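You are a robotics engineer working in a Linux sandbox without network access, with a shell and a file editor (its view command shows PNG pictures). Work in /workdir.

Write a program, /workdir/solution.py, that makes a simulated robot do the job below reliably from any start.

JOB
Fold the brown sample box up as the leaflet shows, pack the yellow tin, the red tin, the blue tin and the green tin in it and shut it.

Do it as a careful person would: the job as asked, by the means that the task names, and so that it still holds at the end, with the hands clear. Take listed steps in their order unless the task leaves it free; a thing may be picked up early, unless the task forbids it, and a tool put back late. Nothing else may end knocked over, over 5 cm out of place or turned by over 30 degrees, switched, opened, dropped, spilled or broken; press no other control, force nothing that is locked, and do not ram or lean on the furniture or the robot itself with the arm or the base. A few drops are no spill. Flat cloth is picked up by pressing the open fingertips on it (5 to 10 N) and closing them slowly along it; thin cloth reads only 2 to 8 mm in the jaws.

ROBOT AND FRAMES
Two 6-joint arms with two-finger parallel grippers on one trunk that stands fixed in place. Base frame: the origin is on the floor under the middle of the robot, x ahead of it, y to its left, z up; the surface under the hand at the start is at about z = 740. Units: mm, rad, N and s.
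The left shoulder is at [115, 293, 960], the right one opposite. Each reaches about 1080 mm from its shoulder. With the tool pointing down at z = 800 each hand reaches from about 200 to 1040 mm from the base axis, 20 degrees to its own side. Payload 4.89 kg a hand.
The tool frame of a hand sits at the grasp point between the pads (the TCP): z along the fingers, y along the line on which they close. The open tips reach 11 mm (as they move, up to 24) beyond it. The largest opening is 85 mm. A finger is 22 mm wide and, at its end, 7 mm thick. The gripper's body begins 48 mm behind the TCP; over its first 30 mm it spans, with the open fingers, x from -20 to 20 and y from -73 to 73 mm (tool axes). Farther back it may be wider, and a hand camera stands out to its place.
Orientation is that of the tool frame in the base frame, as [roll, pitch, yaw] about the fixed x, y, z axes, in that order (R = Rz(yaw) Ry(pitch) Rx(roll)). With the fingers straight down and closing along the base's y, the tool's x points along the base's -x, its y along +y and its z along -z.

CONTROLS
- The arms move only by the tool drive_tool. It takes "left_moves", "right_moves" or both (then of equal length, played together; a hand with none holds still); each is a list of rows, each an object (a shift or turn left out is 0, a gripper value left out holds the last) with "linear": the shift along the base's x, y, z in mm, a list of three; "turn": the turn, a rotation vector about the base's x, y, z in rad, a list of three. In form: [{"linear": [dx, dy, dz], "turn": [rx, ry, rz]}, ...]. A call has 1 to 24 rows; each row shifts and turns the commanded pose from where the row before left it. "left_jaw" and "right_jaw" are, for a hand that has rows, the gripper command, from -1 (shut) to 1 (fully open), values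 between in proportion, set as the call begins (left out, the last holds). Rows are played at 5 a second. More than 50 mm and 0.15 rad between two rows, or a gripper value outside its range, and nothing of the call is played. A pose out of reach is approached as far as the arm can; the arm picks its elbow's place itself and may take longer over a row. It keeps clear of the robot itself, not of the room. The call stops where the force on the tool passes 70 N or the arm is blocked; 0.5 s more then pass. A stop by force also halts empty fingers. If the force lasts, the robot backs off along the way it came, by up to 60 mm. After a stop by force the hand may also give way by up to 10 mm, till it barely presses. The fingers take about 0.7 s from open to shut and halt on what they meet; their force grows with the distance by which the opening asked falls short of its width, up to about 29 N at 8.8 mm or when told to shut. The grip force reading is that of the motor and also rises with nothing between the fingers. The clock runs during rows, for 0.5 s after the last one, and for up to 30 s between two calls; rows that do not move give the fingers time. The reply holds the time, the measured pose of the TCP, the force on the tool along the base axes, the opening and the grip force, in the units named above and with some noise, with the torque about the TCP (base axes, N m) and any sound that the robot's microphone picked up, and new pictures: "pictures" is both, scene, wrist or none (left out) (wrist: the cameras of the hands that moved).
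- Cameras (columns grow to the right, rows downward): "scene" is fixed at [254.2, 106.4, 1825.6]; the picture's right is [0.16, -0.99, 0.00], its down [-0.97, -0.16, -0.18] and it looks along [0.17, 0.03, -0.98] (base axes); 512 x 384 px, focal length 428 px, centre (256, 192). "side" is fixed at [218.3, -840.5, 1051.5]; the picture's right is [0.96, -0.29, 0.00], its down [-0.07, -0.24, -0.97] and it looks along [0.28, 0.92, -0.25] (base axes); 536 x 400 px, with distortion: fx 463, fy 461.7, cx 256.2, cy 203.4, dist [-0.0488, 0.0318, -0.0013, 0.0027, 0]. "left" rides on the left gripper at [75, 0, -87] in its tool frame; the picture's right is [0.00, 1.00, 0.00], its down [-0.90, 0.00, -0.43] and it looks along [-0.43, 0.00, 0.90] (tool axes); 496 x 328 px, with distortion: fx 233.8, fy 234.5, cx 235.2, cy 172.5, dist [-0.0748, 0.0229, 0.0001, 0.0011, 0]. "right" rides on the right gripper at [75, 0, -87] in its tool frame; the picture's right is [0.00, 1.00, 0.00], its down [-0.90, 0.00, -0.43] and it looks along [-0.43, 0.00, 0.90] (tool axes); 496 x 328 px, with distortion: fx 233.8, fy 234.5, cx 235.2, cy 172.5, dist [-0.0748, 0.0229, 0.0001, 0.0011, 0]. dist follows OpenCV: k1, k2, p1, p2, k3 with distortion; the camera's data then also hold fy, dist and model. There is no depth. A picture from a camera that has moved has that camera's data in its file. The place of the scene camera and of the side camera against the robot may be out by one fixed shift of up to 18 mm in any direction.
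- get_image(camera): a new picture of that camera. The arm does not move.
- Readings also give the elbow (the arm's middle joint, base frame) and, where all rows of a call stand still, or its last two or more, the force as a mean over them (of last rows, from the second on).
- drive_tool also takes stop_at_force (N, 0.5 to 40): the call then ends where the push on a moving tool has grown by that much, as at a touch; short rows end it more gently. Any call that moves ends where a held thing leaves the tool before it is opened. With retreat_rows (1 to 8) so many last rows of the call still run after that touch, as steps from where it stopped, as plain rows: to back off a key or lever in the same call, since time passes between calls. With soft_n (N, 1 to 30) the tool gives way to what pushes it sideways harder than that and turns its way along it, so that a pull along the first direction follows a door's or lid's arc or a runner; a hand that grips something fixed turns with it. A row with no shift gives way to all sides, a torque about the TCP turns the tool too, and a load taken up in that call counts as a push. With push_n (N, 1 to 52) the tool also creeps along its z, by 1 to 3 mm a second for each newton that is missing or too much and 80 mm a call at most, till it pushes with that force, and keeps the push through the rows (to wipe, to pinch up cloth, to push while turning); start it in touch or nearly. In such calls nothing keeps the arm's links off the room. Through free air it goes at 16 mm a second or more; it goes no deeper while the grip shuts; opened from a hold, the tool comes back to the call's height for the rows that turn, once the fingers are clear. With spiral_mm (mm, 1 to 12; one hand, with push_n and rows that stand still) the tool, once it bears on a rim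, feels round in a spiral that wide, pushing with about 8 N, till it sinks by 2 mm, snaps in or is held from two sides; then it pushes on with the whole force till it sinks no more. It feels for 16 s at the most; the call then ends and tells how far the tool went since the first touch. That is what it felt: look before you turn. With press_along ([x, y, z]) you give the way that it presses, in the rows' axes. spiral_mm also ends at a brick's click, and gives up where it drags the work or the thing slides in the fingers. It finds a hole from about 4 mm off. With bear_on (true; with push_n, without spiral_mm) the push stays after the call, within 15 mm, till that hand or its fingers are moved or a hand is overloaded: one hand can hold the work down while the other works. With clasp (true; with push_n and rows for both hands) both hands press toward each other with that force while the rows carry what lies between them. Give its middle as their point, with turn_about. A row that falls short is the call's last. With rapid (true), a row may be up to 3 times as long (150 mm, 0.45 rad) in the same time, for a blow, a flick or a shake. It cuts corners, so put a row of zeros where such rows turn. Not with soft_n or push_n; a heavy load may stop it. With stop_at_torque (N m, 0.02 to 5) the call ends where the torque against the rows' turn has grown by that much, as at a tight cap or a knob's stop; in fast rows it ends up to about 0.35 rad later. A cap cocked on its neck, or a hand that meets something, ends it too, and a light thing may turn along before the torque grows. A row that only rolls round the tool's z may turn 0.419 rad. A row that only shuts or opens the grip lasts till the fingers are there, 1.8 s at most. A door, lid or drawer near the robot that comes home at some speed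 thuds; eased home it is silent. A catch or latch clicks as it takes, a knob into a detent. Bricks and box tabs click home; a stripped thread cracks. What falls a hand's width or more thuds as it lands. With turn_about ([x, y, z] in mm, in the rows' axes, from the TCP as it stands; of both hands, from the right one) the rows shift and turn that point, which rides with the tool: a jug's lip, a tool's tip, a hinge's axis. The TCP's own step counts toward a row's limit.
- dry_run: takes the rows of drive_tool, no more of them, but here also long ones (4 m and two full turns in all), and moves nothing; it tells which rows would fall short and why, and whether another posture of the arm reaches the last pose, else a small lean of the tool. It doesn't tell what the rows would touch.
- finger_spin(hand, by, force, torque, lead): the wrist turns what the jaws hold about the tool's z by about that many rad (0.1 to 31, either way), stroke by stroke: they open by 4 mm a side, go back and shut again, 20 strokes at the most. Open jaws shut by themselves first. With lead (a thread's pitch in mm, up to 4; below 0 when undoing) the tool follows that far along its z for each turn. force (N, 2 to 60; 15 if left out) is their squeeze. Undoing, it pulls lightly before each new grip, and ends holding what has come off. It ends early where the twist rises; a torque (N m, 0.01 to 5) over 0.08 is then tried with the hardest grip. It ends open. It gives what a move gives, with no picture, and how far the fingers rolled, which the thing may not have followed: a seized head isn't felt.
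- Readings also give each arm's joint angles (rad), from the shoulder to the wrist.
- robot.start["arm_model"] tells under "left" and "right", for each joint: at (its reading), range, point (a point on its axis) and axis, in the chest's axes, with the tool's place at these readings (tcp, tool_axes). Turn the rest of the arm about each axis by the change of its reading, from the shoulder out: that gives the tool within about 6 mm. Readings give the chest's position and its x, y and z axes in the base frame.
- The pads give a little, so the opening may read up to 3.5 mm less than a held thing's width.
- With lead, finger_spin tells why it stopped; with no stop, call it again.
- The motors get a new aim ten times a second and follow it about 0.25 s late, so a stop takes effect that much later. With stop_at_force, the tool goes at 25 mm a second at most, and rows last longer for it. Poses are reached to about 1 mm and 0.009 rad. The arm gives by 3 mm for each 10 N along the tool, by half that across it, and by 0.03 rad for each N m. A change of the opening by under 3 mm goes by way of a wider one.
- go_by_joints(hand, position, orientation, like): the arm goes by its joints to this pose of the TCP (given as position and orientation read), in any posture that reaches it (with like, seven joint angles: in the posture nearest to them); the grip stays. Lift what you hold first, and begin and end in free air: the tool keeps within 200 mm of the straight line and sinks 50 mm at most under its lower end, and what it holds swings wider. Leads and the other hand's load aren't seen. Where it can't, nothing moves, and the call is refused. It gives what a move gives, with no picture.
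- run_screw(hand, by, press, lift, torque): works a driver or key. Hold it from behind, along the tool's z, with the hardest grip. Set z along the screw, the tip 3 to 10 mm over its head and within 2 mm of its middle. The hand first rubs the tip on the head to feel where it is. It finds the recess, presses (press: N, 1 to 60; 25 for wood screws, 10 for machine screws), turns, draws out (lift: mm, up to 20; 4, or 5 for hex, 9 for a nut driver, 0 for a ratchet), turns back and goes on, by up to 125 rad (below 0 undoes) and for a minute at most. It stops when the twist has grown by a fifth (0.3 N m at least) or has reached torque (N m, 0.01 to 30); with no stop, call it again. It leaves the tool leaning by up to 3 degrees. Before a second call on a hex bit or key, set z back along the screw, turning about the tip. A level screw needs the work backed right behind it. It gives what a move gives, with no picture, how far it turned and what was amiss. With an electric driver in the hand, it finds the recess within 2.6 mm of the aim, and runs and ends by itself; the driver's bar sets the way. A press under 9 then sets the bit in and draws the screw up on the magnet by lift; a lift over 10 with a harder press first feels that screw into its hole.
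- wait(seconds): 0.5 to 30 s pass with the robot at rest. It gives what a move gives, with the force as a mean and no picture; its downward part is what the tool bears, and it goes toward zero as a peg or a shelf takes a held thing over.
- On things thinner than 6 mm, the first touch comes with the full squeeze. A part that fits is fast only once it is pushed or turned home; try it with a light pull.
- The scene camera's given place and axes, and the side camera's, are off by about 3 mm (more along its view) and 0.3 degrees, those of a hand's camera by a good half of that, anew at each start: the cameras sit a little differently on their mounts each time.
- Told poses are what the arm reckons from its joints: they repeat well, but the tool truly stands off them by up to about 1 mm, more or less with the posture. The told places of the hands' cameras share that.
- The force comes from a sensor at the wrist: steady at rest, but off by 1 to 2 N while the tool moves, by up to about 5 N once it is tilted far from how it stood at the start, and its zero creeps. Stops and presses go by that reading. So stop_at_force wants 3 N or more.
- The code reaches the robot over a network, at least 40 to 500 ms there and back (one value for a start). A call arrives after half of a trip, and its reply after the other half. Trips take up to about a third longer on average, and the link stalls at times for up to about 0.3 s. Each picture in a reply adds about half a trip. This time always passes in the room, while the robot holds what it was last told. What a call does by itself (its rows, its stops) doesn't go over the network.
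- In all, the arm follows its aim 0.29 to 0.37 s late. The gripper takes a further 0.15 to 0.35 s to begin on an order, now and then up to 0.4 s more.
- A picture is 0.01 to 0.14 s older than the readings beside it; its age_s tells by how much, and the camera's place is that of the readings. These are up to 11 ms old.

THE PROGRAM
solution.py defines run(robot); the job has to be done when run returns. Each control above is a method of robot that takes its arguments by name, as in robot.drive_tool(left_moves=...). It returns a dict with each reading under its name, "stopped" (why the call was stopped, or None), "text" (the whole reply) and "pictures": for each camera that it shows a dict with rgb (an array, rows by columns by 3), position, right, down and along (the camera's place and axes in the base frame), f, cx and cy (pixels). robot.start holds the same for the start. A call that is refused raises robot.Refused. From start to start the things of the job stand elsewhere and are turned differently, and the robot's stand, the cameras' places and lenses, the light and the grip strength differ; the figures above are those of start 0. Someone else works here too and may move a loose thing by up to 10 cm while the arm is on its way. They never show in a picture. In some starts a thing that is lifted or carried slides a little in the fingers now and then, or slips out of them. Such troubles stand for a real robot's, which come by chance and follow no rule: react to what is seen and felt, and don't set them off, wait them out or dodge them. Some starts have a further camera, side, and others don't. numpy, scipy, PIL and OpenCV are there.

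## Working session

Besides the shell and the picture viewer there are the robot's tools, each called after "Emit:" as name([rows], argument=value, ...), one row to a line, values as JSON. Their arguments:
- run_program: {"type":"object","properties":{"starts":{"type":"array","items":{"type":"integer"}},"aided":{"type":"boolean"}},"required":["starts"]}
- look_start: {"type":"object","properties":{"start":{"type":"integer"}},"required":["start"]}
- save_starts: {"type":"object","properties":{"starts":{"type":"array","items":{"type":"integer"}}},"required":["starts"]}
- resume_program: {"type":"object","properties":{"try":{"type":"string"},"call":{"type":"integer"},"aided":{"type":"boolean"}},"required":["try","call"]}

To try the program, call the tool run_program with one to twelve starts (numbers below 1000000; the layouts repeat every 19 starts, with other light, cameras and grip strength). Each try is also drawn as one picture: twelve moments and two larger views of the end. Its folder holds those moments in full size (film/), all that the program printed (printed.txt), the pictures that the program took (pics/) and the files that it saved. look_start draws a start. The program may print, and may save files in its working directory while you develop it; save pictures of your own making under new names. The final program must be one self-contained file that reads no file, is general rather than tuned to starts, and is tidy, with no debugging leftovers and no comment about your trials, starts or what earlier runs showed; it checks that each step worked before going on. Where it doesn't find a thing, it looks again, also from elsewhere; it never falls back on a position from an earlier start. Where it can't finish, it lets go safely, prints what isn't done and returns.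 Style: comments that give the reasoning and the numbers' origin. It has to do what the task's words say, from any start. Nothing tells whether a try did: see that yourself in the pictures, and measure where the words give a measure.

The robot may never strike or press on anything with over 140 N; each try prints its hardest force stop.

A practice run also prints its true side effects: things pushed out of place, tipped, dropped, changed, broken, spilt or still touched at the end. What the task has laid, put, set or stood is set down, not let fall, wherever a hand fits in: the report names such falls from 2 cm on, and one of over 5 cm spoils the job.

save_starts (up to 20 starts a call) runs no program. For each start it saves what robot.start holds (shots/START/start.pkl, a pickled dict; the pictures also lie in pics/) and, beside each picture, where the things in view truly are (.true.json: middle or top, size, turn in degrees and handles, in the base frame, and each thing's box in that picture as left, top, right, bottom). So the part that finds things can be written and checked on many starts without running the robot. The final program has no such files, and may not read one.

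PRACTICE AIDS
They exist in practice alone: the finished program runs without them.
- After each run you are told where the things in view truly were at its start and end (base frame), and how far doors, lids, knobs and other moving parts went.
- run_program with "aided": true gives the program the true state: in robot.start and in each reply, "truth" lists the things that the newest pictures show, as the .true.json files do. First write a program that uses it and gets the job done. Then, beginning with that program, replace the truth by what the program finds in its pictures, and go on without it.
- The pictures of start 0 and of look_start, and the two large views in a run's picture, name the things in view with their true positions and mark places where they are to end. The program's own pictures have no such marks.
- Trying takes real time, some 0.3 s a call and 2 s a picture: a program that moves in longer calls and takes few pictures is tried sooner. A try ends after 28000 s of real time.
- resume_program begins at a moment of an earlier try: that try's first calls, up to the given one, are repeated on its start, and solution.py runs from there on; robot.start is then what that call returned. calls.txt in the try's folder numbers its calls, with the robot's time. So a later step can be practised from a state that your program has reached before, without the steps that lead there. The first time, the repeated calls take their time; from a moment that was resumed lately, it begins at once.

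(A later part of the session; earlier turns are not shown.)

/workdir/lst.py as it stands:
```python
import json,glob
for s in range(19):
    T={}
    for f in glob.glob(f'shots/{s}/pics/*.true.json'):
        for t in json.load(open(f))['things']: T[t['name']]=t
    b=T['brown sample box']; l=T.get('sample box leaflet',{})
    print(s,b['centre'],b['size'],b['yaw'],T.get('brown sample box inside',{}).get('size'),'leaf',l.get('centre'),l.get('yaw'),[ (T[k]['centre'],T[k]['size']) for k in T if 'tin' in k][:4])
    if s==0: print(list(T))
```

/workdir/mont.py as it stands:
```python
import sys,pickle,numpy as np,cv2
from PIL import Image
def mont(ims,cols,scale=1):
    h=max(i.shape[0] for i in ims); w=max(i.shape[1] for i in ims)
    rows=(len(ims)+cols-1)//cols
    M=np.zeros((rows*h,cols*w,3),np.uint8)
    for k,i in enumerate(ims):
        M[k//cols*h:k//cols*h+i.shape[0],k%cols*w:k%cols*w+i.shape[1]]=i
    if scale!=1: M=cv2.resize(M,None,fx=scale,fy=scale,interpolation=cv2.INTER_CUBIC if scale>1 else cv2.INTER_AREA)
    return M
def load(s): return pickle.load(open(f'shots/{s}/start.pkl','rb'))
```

View /workdir/v/a.png

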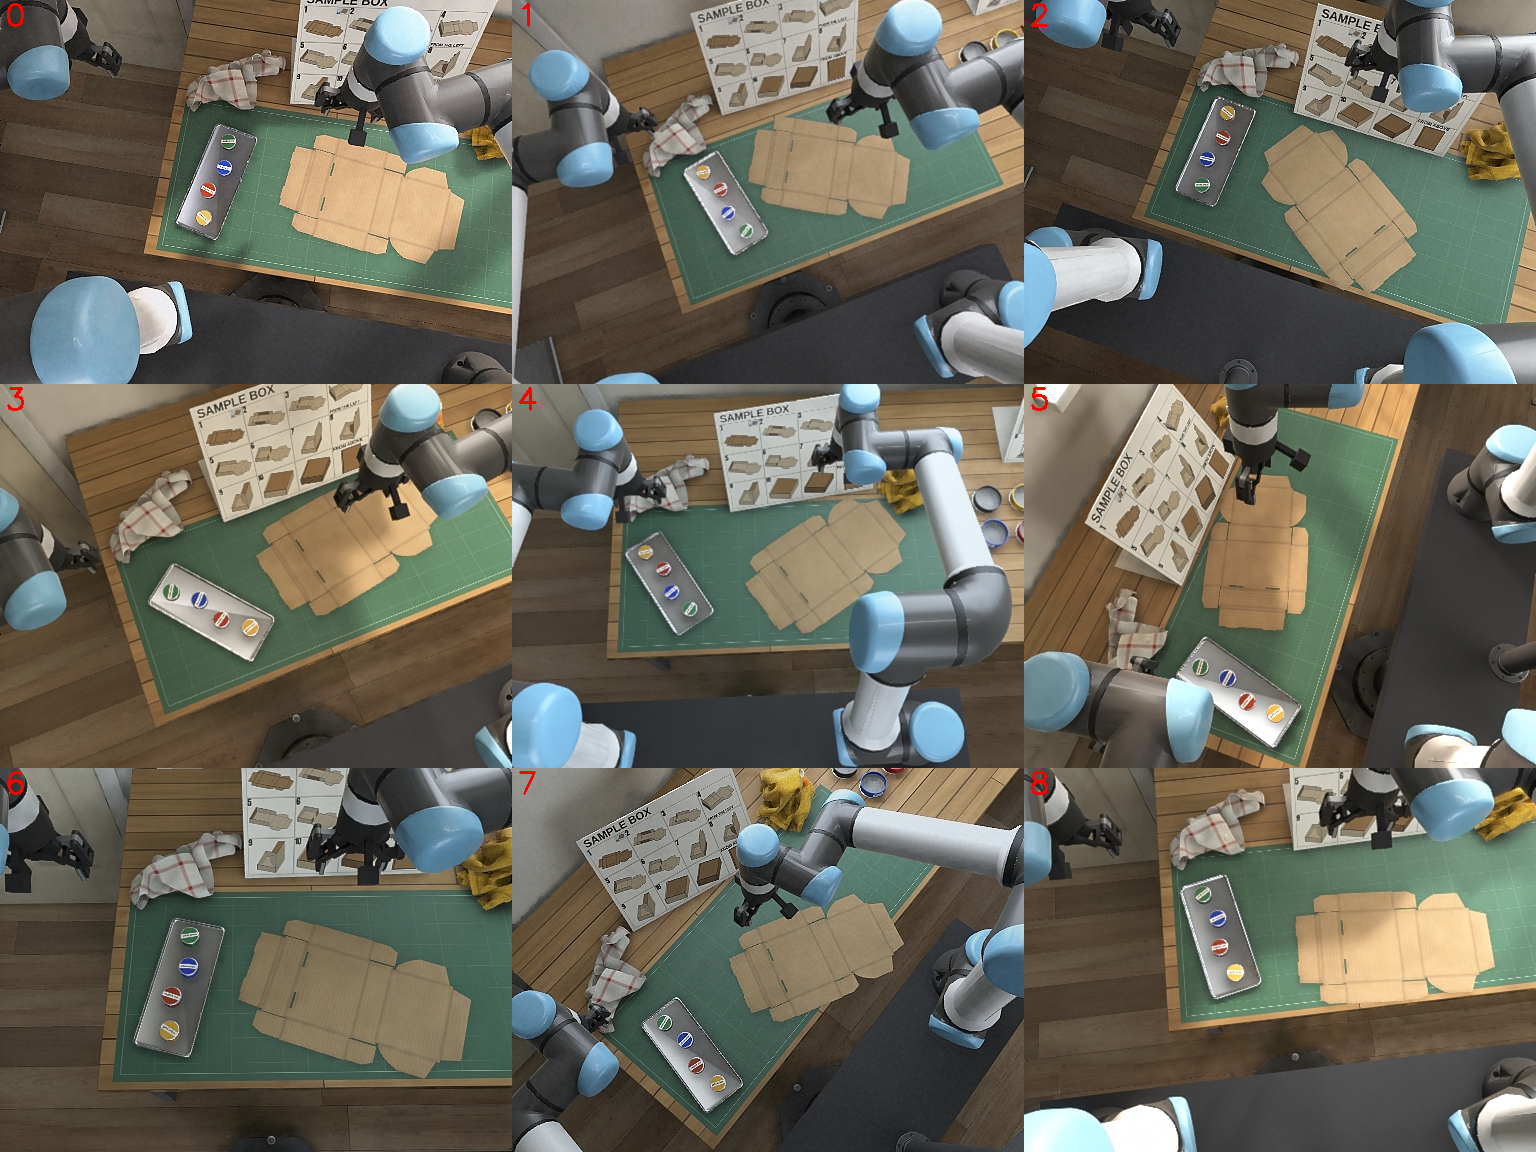

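View /workdir/v/b.png

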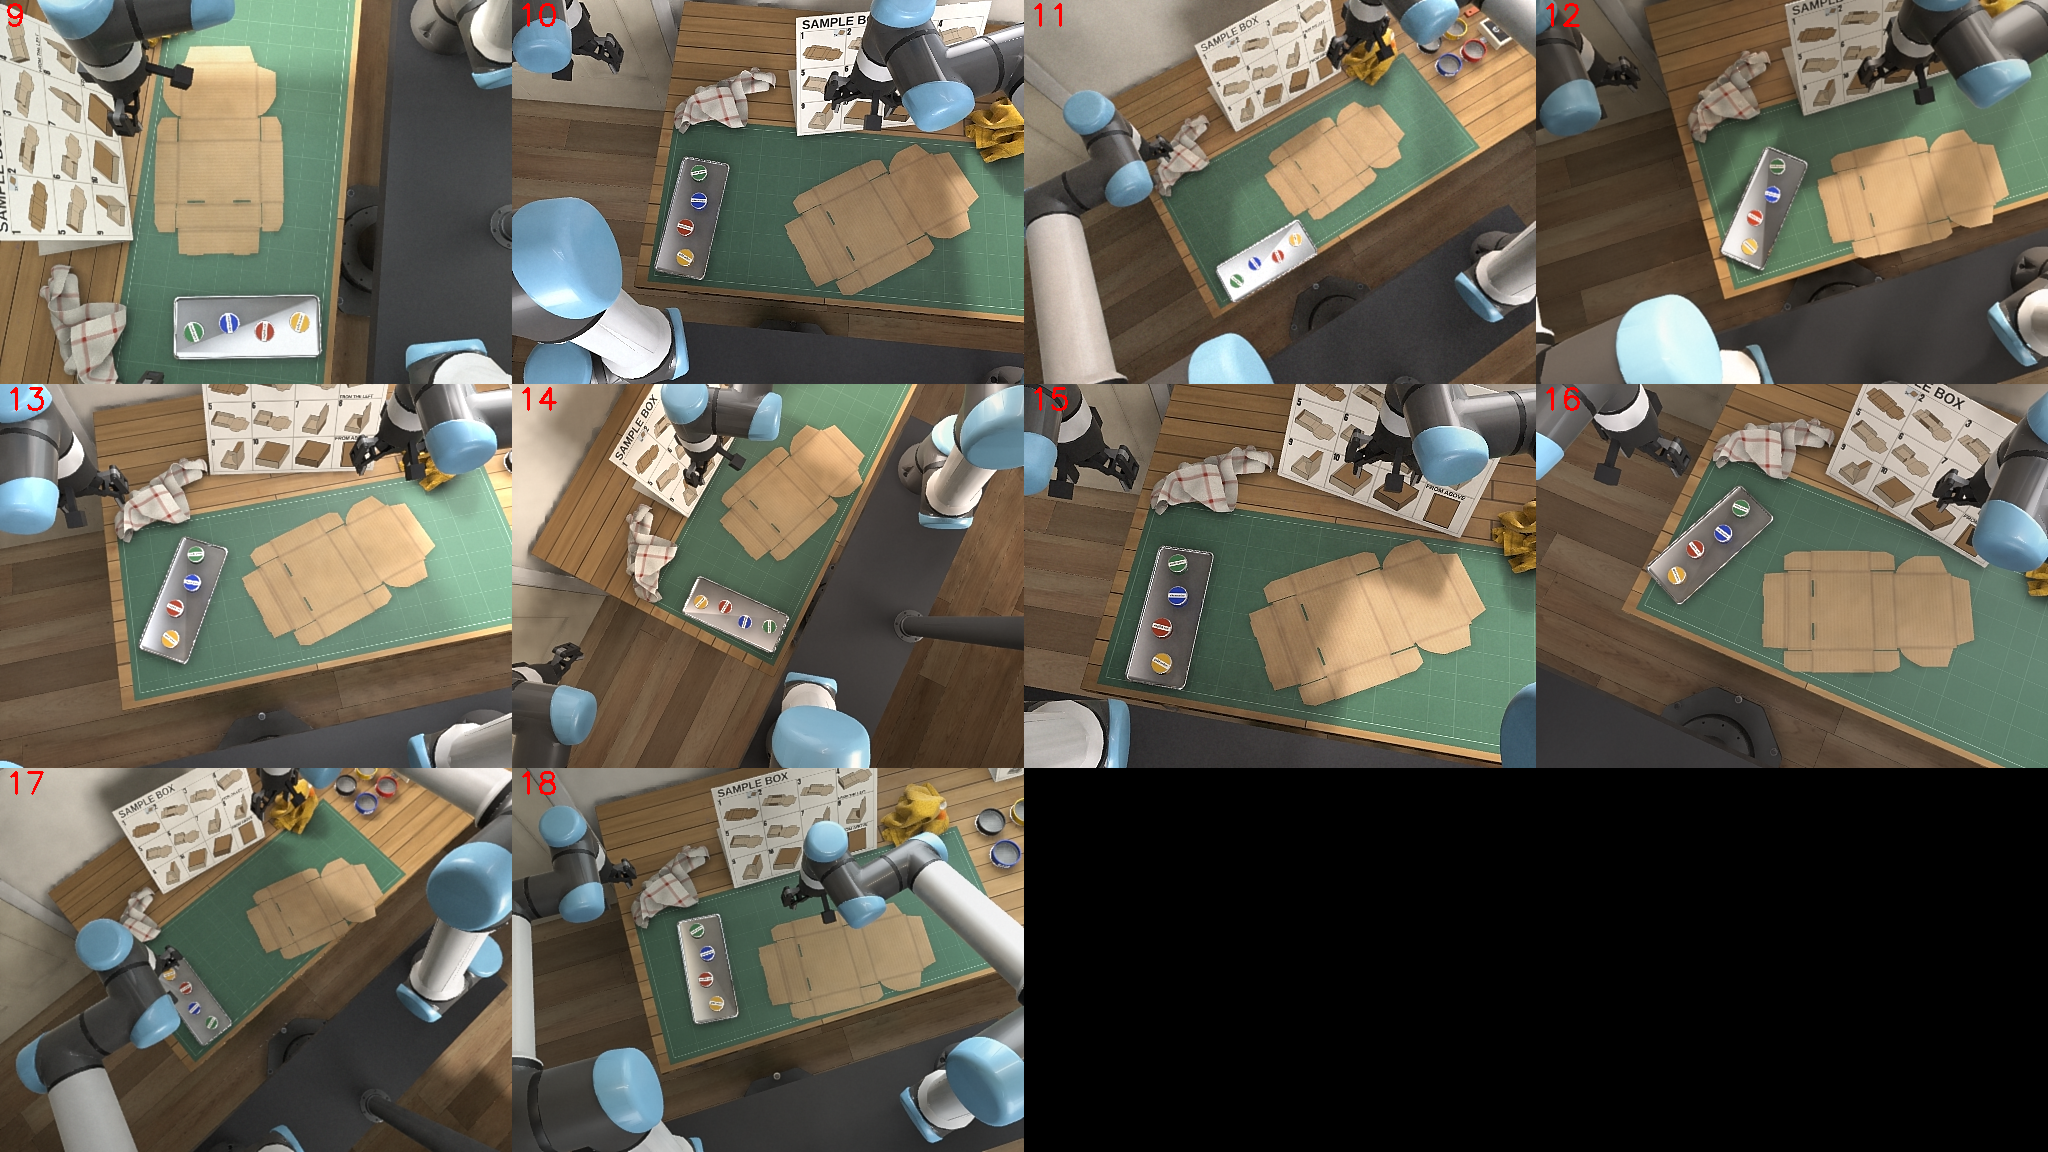

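View /workdir/v/c.png

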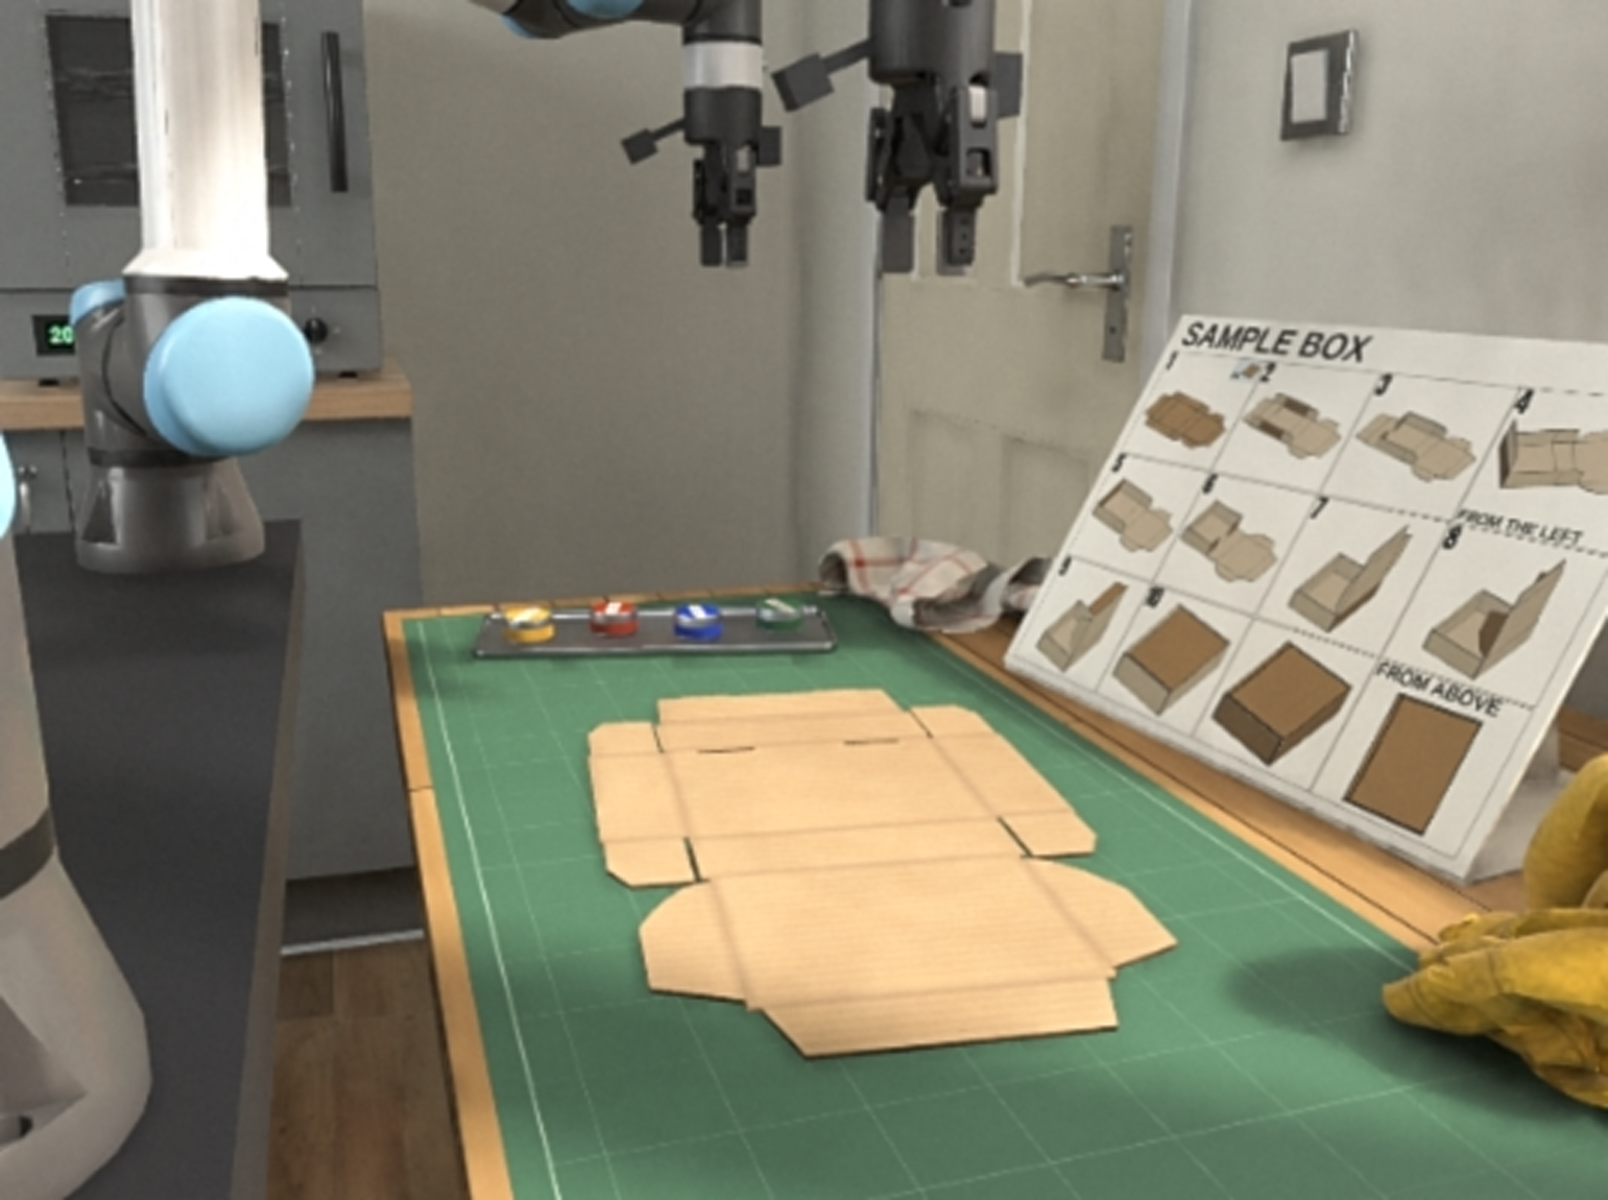

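```bash
cd /workdir; cat > lib0.py <<'E'
import numpy as np, cv2, pickle, time
from scipy.spatial.transform import Rotation as Rot

def unit(v):
    v=np.asarray(v,float); return v/np.linalg.norm(v)
def frame(z,y=None,x=None):
    z=unit(z)
    if y is not None:
        y=np.asarray(y,float); y=unit(y-z*(y@z)); x=np.cross(y,z)
    else:
        x=np.asarray(x,float); x=unit(x-z*(x@z)); y=np.cross(z,x)
    return np.column_stack([x,y,z])
def rv(v): return Rot.from_rotvec(v).as_matrix()
class Arms:
    def __init__(s,robot):
        s.r=robot; s.last=robot.start; s.sync()
    def sync(s):
        s.p={h:np.array(s.last[h+'_position'],float) for h in('left','right')}
        s.R={h:Rot.from_euler('xyz',s.last[h+'_orientation']).as_matrix() for h in('left','right')}
    def go(s,h,p=None,R=None,step=40,astep=0.13,jaw=None,pics=None,hold=0,**kw):
        p=s.p[h] if p is None else np.array(p,float); R=s.R[h] if R is None else R
        d=p-s.p[h]; w=Rot.from_matrix(R@s.R[h].T).as_rotvec()
        n=max(1,int(np.ceil(max(np.linalg.norm(d)/step,np.linalg.norm(w)/astep))))
        rows=[{'linear':(d/n).tolist(),'turn':(w/n).tolist()}]*n+[{'linear':[0,0,0]}]*hold
        while rows:
            a={h+'_moves':rows[:24]}; rows=rows[24:]
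            if jaw is not None: a[h+'_jaw']=jaw
            if pics and not rows: a['pictures']=pics
            s.last=s.r.drive_tool(**a,**kw)
            if s.last['stopped']:
                print('STOP',s.last['stopped']); s.sync(); return s.last
        s.p[h]=p; s.R[h]=R
        return s.last
E
cat lib0.py > solution.py; cat >> solution.py <<'E'
def run(robot):
    A=Arms(robot)
    print([k for k in dir(robot) if not k.startswith('_')])
    c=np.array([805,-105,873.]); a=np.radians(7)
    n=np.array([-0.81*np.cos(a),-0.81*np.sin(a),0.59]); side=np.array([-np.sin(a),np.cos(a),0]); up=np.cross(side,n); up*=np.sign(up[2])
    # camera along = -n ; tool z is camera along turned by 25.5 deg
    def cam(at,along,right):
        along=unit(along); right=unit(right); down=np.cross(along,right)
        Rc=np.column_stack([right,down,along]); Ct=np.array([[0,1,0],[-.901,0,-.434],[-.434,0,.901]]).T
        R=Rot.from_matrix(Rc@Ct.T).as_matrix()
        return at-R@np.array([75,0,-87.]),R
    out=[]
    for v in (130,40,-40):
        for u in ((150,50,-50,-150) if v!=40 else (-150,-50,50,150)):
            p,R=cam(c+n*175+side*u+up*v,-n,side)
            r=A.go('right',p,R,pics='wrist',hold=1)
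            print(u,v,r['right_position'],p.round())
    print(r['text'])
    R0=frame([0,0,-1],y=[0,1,0])
    A.go('right',[520,-100,950],R0,pics='wrist',hold=1)
    for x,y in((520,0),(620,0),(620,-120),(500,-120),(480,-260),(600,-260),(560,-360),(460,-360)):
        A.go('right',[x,y,820],R0,pics='wrist',hold=1)
    for j in (0.5,0,-0.5,-1):
        r=A.go('right',jaw=j,hold=4,pics='both'); print(j,r['right_width'])
    robot.get_image(camera='side')
E
```

```text
(no output)
```

Emit:
run_program(starts=[0], aided=true)

```text
start 0: the program ran to its end; ended at 46 s after 26 calls; force stops 0; side effects: none; picture: runs/002_start0/film.png
truly, at the start (base frame, mm): brown sample box middle [468.0, -100.0, 741.0], turned 173.0 degrees; yellow tin middle [343.0, 262.0, 754.0], turned -122.0 degrees; brown sample box inside top [468.0, -101.0, 743.0], turned 173.0 degrees; red tin middle [413.0, 264.0, 754.0], turned -108.0 degrees; blue tin middle [478.0, 234.0, 754.0], turned -94.0 degrees; green tin middle [548.0, 235.0, 754.0], turned -80.0 degrees; brown sample box left front ear middle [590.0, -19.0, 741.0], turned to -0.0 degrees (shut 90.0, open 0.0); brown sample box front wall middle [480.0, -7.0, 741.0], turned to -0.0 degrees (shut 90.0, open 0.0); brown sample box wall top middle [483.0, 20.0, 741.0], turned to -0.0 degrees (shut 90.0, open 0.0); brown sample box left side middle [578.0, -113.0, 741.0], turned to 0.0 degrees (shut 90.0, open 0.0); brown sample box inner wall middle [487.0, 47.0, 741.0], turned to 0.0 degrees (shut 90.0, open 0.0); sample box leaflet middle [805.0, -105.0, 873.0], turned -83.0 degrees; brown sample box left back ear middle [566.0, -205.0, 741.0], turned to 0.0 degrees (shut 90.0, open 0.0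); brown sample box right front ear middle [370.0, 9.0, 741.0], turned to -0.0 degrees (shut 90.0, open 0.0); brown sample box back wall middle [457.0, -192.0, 741.0], turned to -0.0 degrees (shut 90.0, open 0.0); brown sample box right side middle [358.0, -86.0, 741.0], turned to 0.0 degrees (shut 90.0, open 0.0)
truly, at the end (base frame, mm): brown sample box middle [468.0, -100.0, 741.0], turned 173.0 degrees; yellow tin middle [343.0, 262.0, 754.0], turned -122.0 degrees; brown sample box inside top [468.0, -101.0, 743.0], turned 173.0 degrees; red tin middle [413.0, 264.0, 754.0], turned -108.0 degrees; blue tin middle [478.0, 234.0, 754.0], turned -94.0 degrees; green tin middle [548.0, 235.0, 754.0], turned -80.0 degrees; brown sample box lid flap middle [435.0, -362.0, 741.0], turned to 0.0 degrees (shut 90.0, open 0.0); brown sample box lid middle [445.0, -279.0, 741.0], turned to 0.0 degrees (shut 90.0, open 0.0); brown sample box left lid wing middle [544.0, -295.0, 741.0], turned to 0.0 degrees (shut 90.0, open 0.0); brown sample box right lid wing middle [346.0, -270.0, 741.0], turned to 0.0 degrees (shut 90.0, open 0.0); brown sample box back wall middle [457.0, -192.0, 741.0], turned to -0.0 degrees (shut 90.0, open 0.0); brown sample box left back ear middle [566.0, -205.0, 741.0], turned to 0.0 degrees (shut 90.0, open 0.0); brown sample box right back ear middle [347.0, -178.0, 741.0], turned to 0.0 degrees (shut 90.0, open 0.0); yellow t-shirt middle [711.0, -480.0, 775.0], its own corners (two of the hem, then the upper outer ends) [[792.0, -485.0, 742.0], [716.0, -503.0, 741.0], [695.0, -382.0, 741.0], [772.0, -553.0, 743.0]], the middle of its top edge [619.0, -427.0, 742.0], 17% lying open; brown sample box left side middle [578.0, -113.0, 741.0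], turned to 0.0 degrees (shut 90.0, open 0.0); brown sample box right side middle [358.0, -86.0, 741.0], turned to 0.0 degrees (shut 90.0, open 0.0)
truly, parts that move: brown sample box left front ear turns from 90 (shut) to 0 (open) degrees: -0 at the start, -0 to -0 on the way, -0 at the end; brown sample box front wall turns from 90 (shut) to 0 (open) degrees: -0 at the start, -0 to -0 on the way, -0 at the end; brown sample box wall top turns from 90 (shut) to 0 (open) degrees: -0 at the start, -0 to -0 on the way, -0 at the end; brown sample box left side turns from 90 (shut) to 0 (open) degrees: 0 at the start, 0 to 0 on the way, 0 at the end; brown sample box inner wall turns from 90 (shut) to 0 (open) degrees: 0 at the start, 0 to 0 on the way, 0 at the end; brown sample box left back ear turns from 90 (shut) to 0 (open) degrees: 0 at the start, 0 to 0 on the way, 0 at the end; brown sample box right front ear turns from 90 (shut) to 0 (open) degrees: -0 at the start, -0 to -0 on the way, -0 at the end; brown sample box back wall turns from 90 (shut) to 0 (open) degrees: -0 at the start, -0 to -0 on the way, -0 at the end
['Refused', 'start']
150 130 [828.5, 48.7, 1040.1] [ 829.   49. 1040.]
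50 130 [840.8, -50.9, 1040.0] [ 841.  -50. 1040.]
-50 130 [852.8, -149.8, 1040.3] [ 853. -149. 1040.]
-150 130 [865.4, -249.2, 1039.9] [ 865. -249. 1040.]
-150 40 [812.1, -255.7, 967.6] [ 812. -255.  967.]
-50 40 [800.1, -156.5, 967.2] [ 800. -156.  967.]
50 40 [787.5, -57.1, 966.9] [788. -57. 967.]
150 40 [775.5, 42.0, 967.1] [776.  43. 967.]
150 -40 [728.5, 35.9, 902.7] [729.  37. 903.]
50 -40 [740.7, -63.4, 902.8] [741. -62. 903.]
-50 -40 [753.5, -162.9, 902.5] [ 753. -162.  903.]
-150 -40 [765.4, -261.9, 902.7] [ 766. -261.  903.]
time: 20.1
left_position: [572.9, 496.8, 1046.8]
left_orientation: [3.14, 0.003, 3.14]
left_ft_force: [0.7, -0.6, -0.7]
left_moment: [0.09, 0.11, 0.01]
left_width: 85.1
left_grasp_force: 0.0
left_joint angles: [-0.41, 0.047, 0.0, 1.772, 1.822, 1.571, -0.412]
left_elbow: [81.0, 421.0, 1385.1]
right_position: [765.4, -261.9, 902.7]
right_orientation: [3.14, 0.491, -3.019]
right_ft_force: [2.1, 0.2, -0.1]
right_moment: [-0.02, 0.25, 0.01]
right_width: 85.1
right_grasp_force: 0.0
right_joint angles: [0.017, 0.522, 0.0, 1.77, 2.78, 1.52, -0.093]
right_elbow: [272.2, -409.1, 1327.8]
right joints allow a turn about the tool's z of: [3.142, -2.967]
chest position: [-0.2, -0.0, 959.7]
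chest axes: [[1.0, -0.0001, 0.0], [0.0001, 1.0, 0.0], [0.0, 0.0, 1.0]]
0.5 64.3
0 42.2
-0.5 21.1
-1 0.0
```

```bash
cd /workdir; ls -R runs/002_start0 | head -120; cat runs/002_start0/calls.txt | cut -c1-200 | head
```

```text
runs/002_start0:
calls.txt
film
film.png
pics
printed.txt
solution.py

runs/002_start0/film:
00_0s.png
01_6s.png
02_12s.png
03_18s.png
04_25s.png
05_31s.png
06_31s.png
07_38s.png
08_41s.png
09_43s.png
10_45s.png
11_46s.png

runs/002_start0/pics:
000_left.json
000_left.png
000_right.json
000_right.png
000_scene.json
000_scene.png
000_side.json
000_side.png
001_right.json
001_right.png
002_right.json
002_right.png
003_right.json
003_right.png
005_right.json
005_right.png
006_right.json
006_right.png
007_right.json
007_right.png
008_right.json
008_right.png
010_right.json
010_right.png
011_right.json
011_right.png
012_right.json
012_right.png
013_right.json
013_right.png
015_right.json
015_right.png
016_right.json
016_right.png
017_right.json
017_right.png
019_right.json
019_right.png
020_right.json
020_right.png
021_right.json
021_right.png
022_right.json
022_right.png
024_right.json
024_right.png
025_right.json
025_right.png
026_right.json
026_right.png
027_right.json
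027_right.png
027_scene.json
027_scene.png
028_right.json
028_right.png
028_scene.json
028_scene.png
029_right.json
029_right.png
029_scene.json
029_scene.png
030_right.json
030_right.png
030_scene.json
030_scene.png
031_side.json
031_side.png
1 2.3 s drive_tool
2 3.9 s drive_tool
3 5.5 s drive_tool
4 7.2 s drive_tool
5 8.8 s drive_tool
6 10.5 s drive_tool
7 12.1 s drive_tool
8 13.7 s drive_tool
9 15.2 s drive_tool
10 16.9 s drive_tool
```

```bash
cd /workdir; python3 -c "
from mont import *
import json
P='runs/002_start0/pics/'
L=lambda n:np.array(Image.open(P+'%03d_right.png'%n).convert('RGB'))
def U(n):
    j=json.load(open(P+'%03d_right.json'%n))
    return L(n)[::-1,::-1]
Image.fromarray(mont([U(n) for n in (1,2,3,5,10,8,7,6,11,12,13,15)],4)).save('v/a.png')
"
```

```text
(no output)
```

View /workdir/v/a.png

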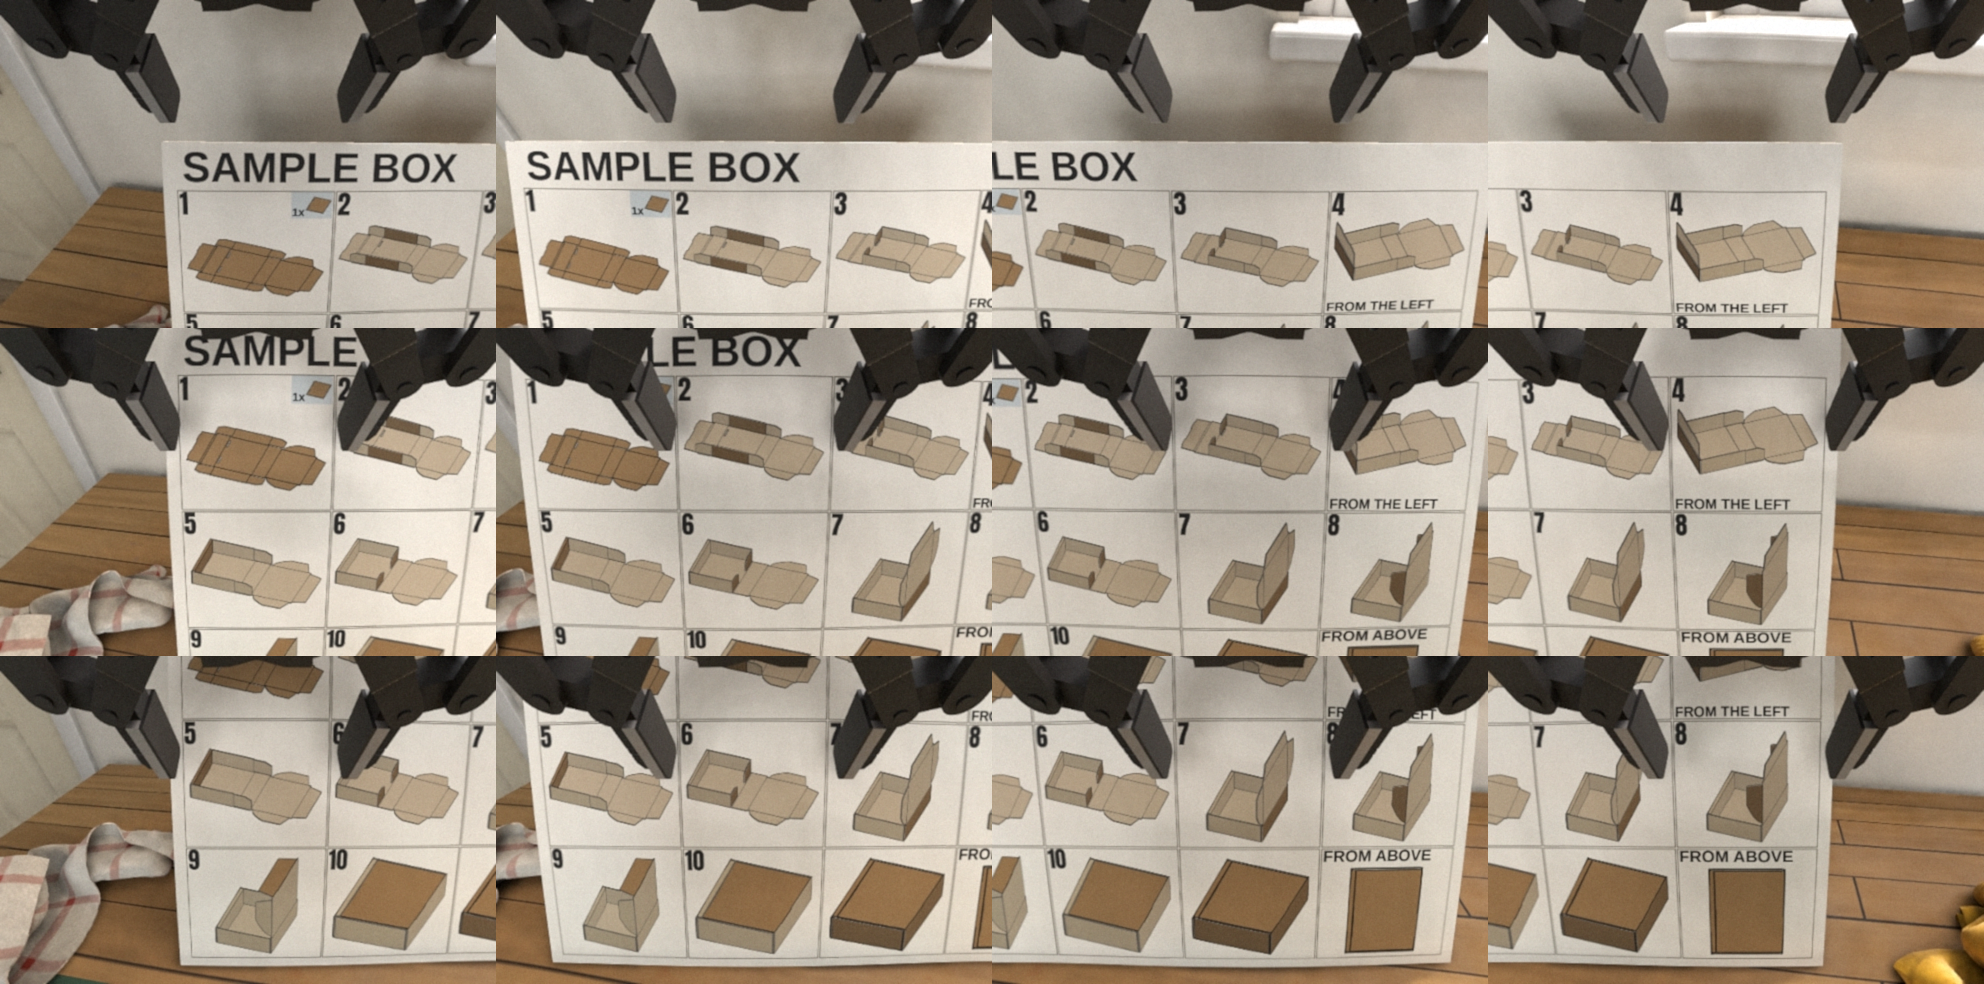

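```bash
cd /workdir; python3 -c "
from mont import *
import json
P='runs/002_start0/pics/'
L=lambda n:np.array(Image.open(P+'%03d_right.png'%n).convert('RGB'))
def U(n): return L(n)[::-1,::-1]
Image.fromarray(mont([U(2)[185:315,170:470],U(3)[185:315,170:470],U(8)[180:310,30:330],U(7)[180:310,170:470],U(12)[190:320,30:330],U(13)[190:320,170:470]],2,3)).save('v/a.png')
Image.fromarray(mont([L(n) for n in (16,17,19,20,21,22,24,25,26,27,28,30)],4)).save('v/b.png')
"
```

```text
(no output)
```

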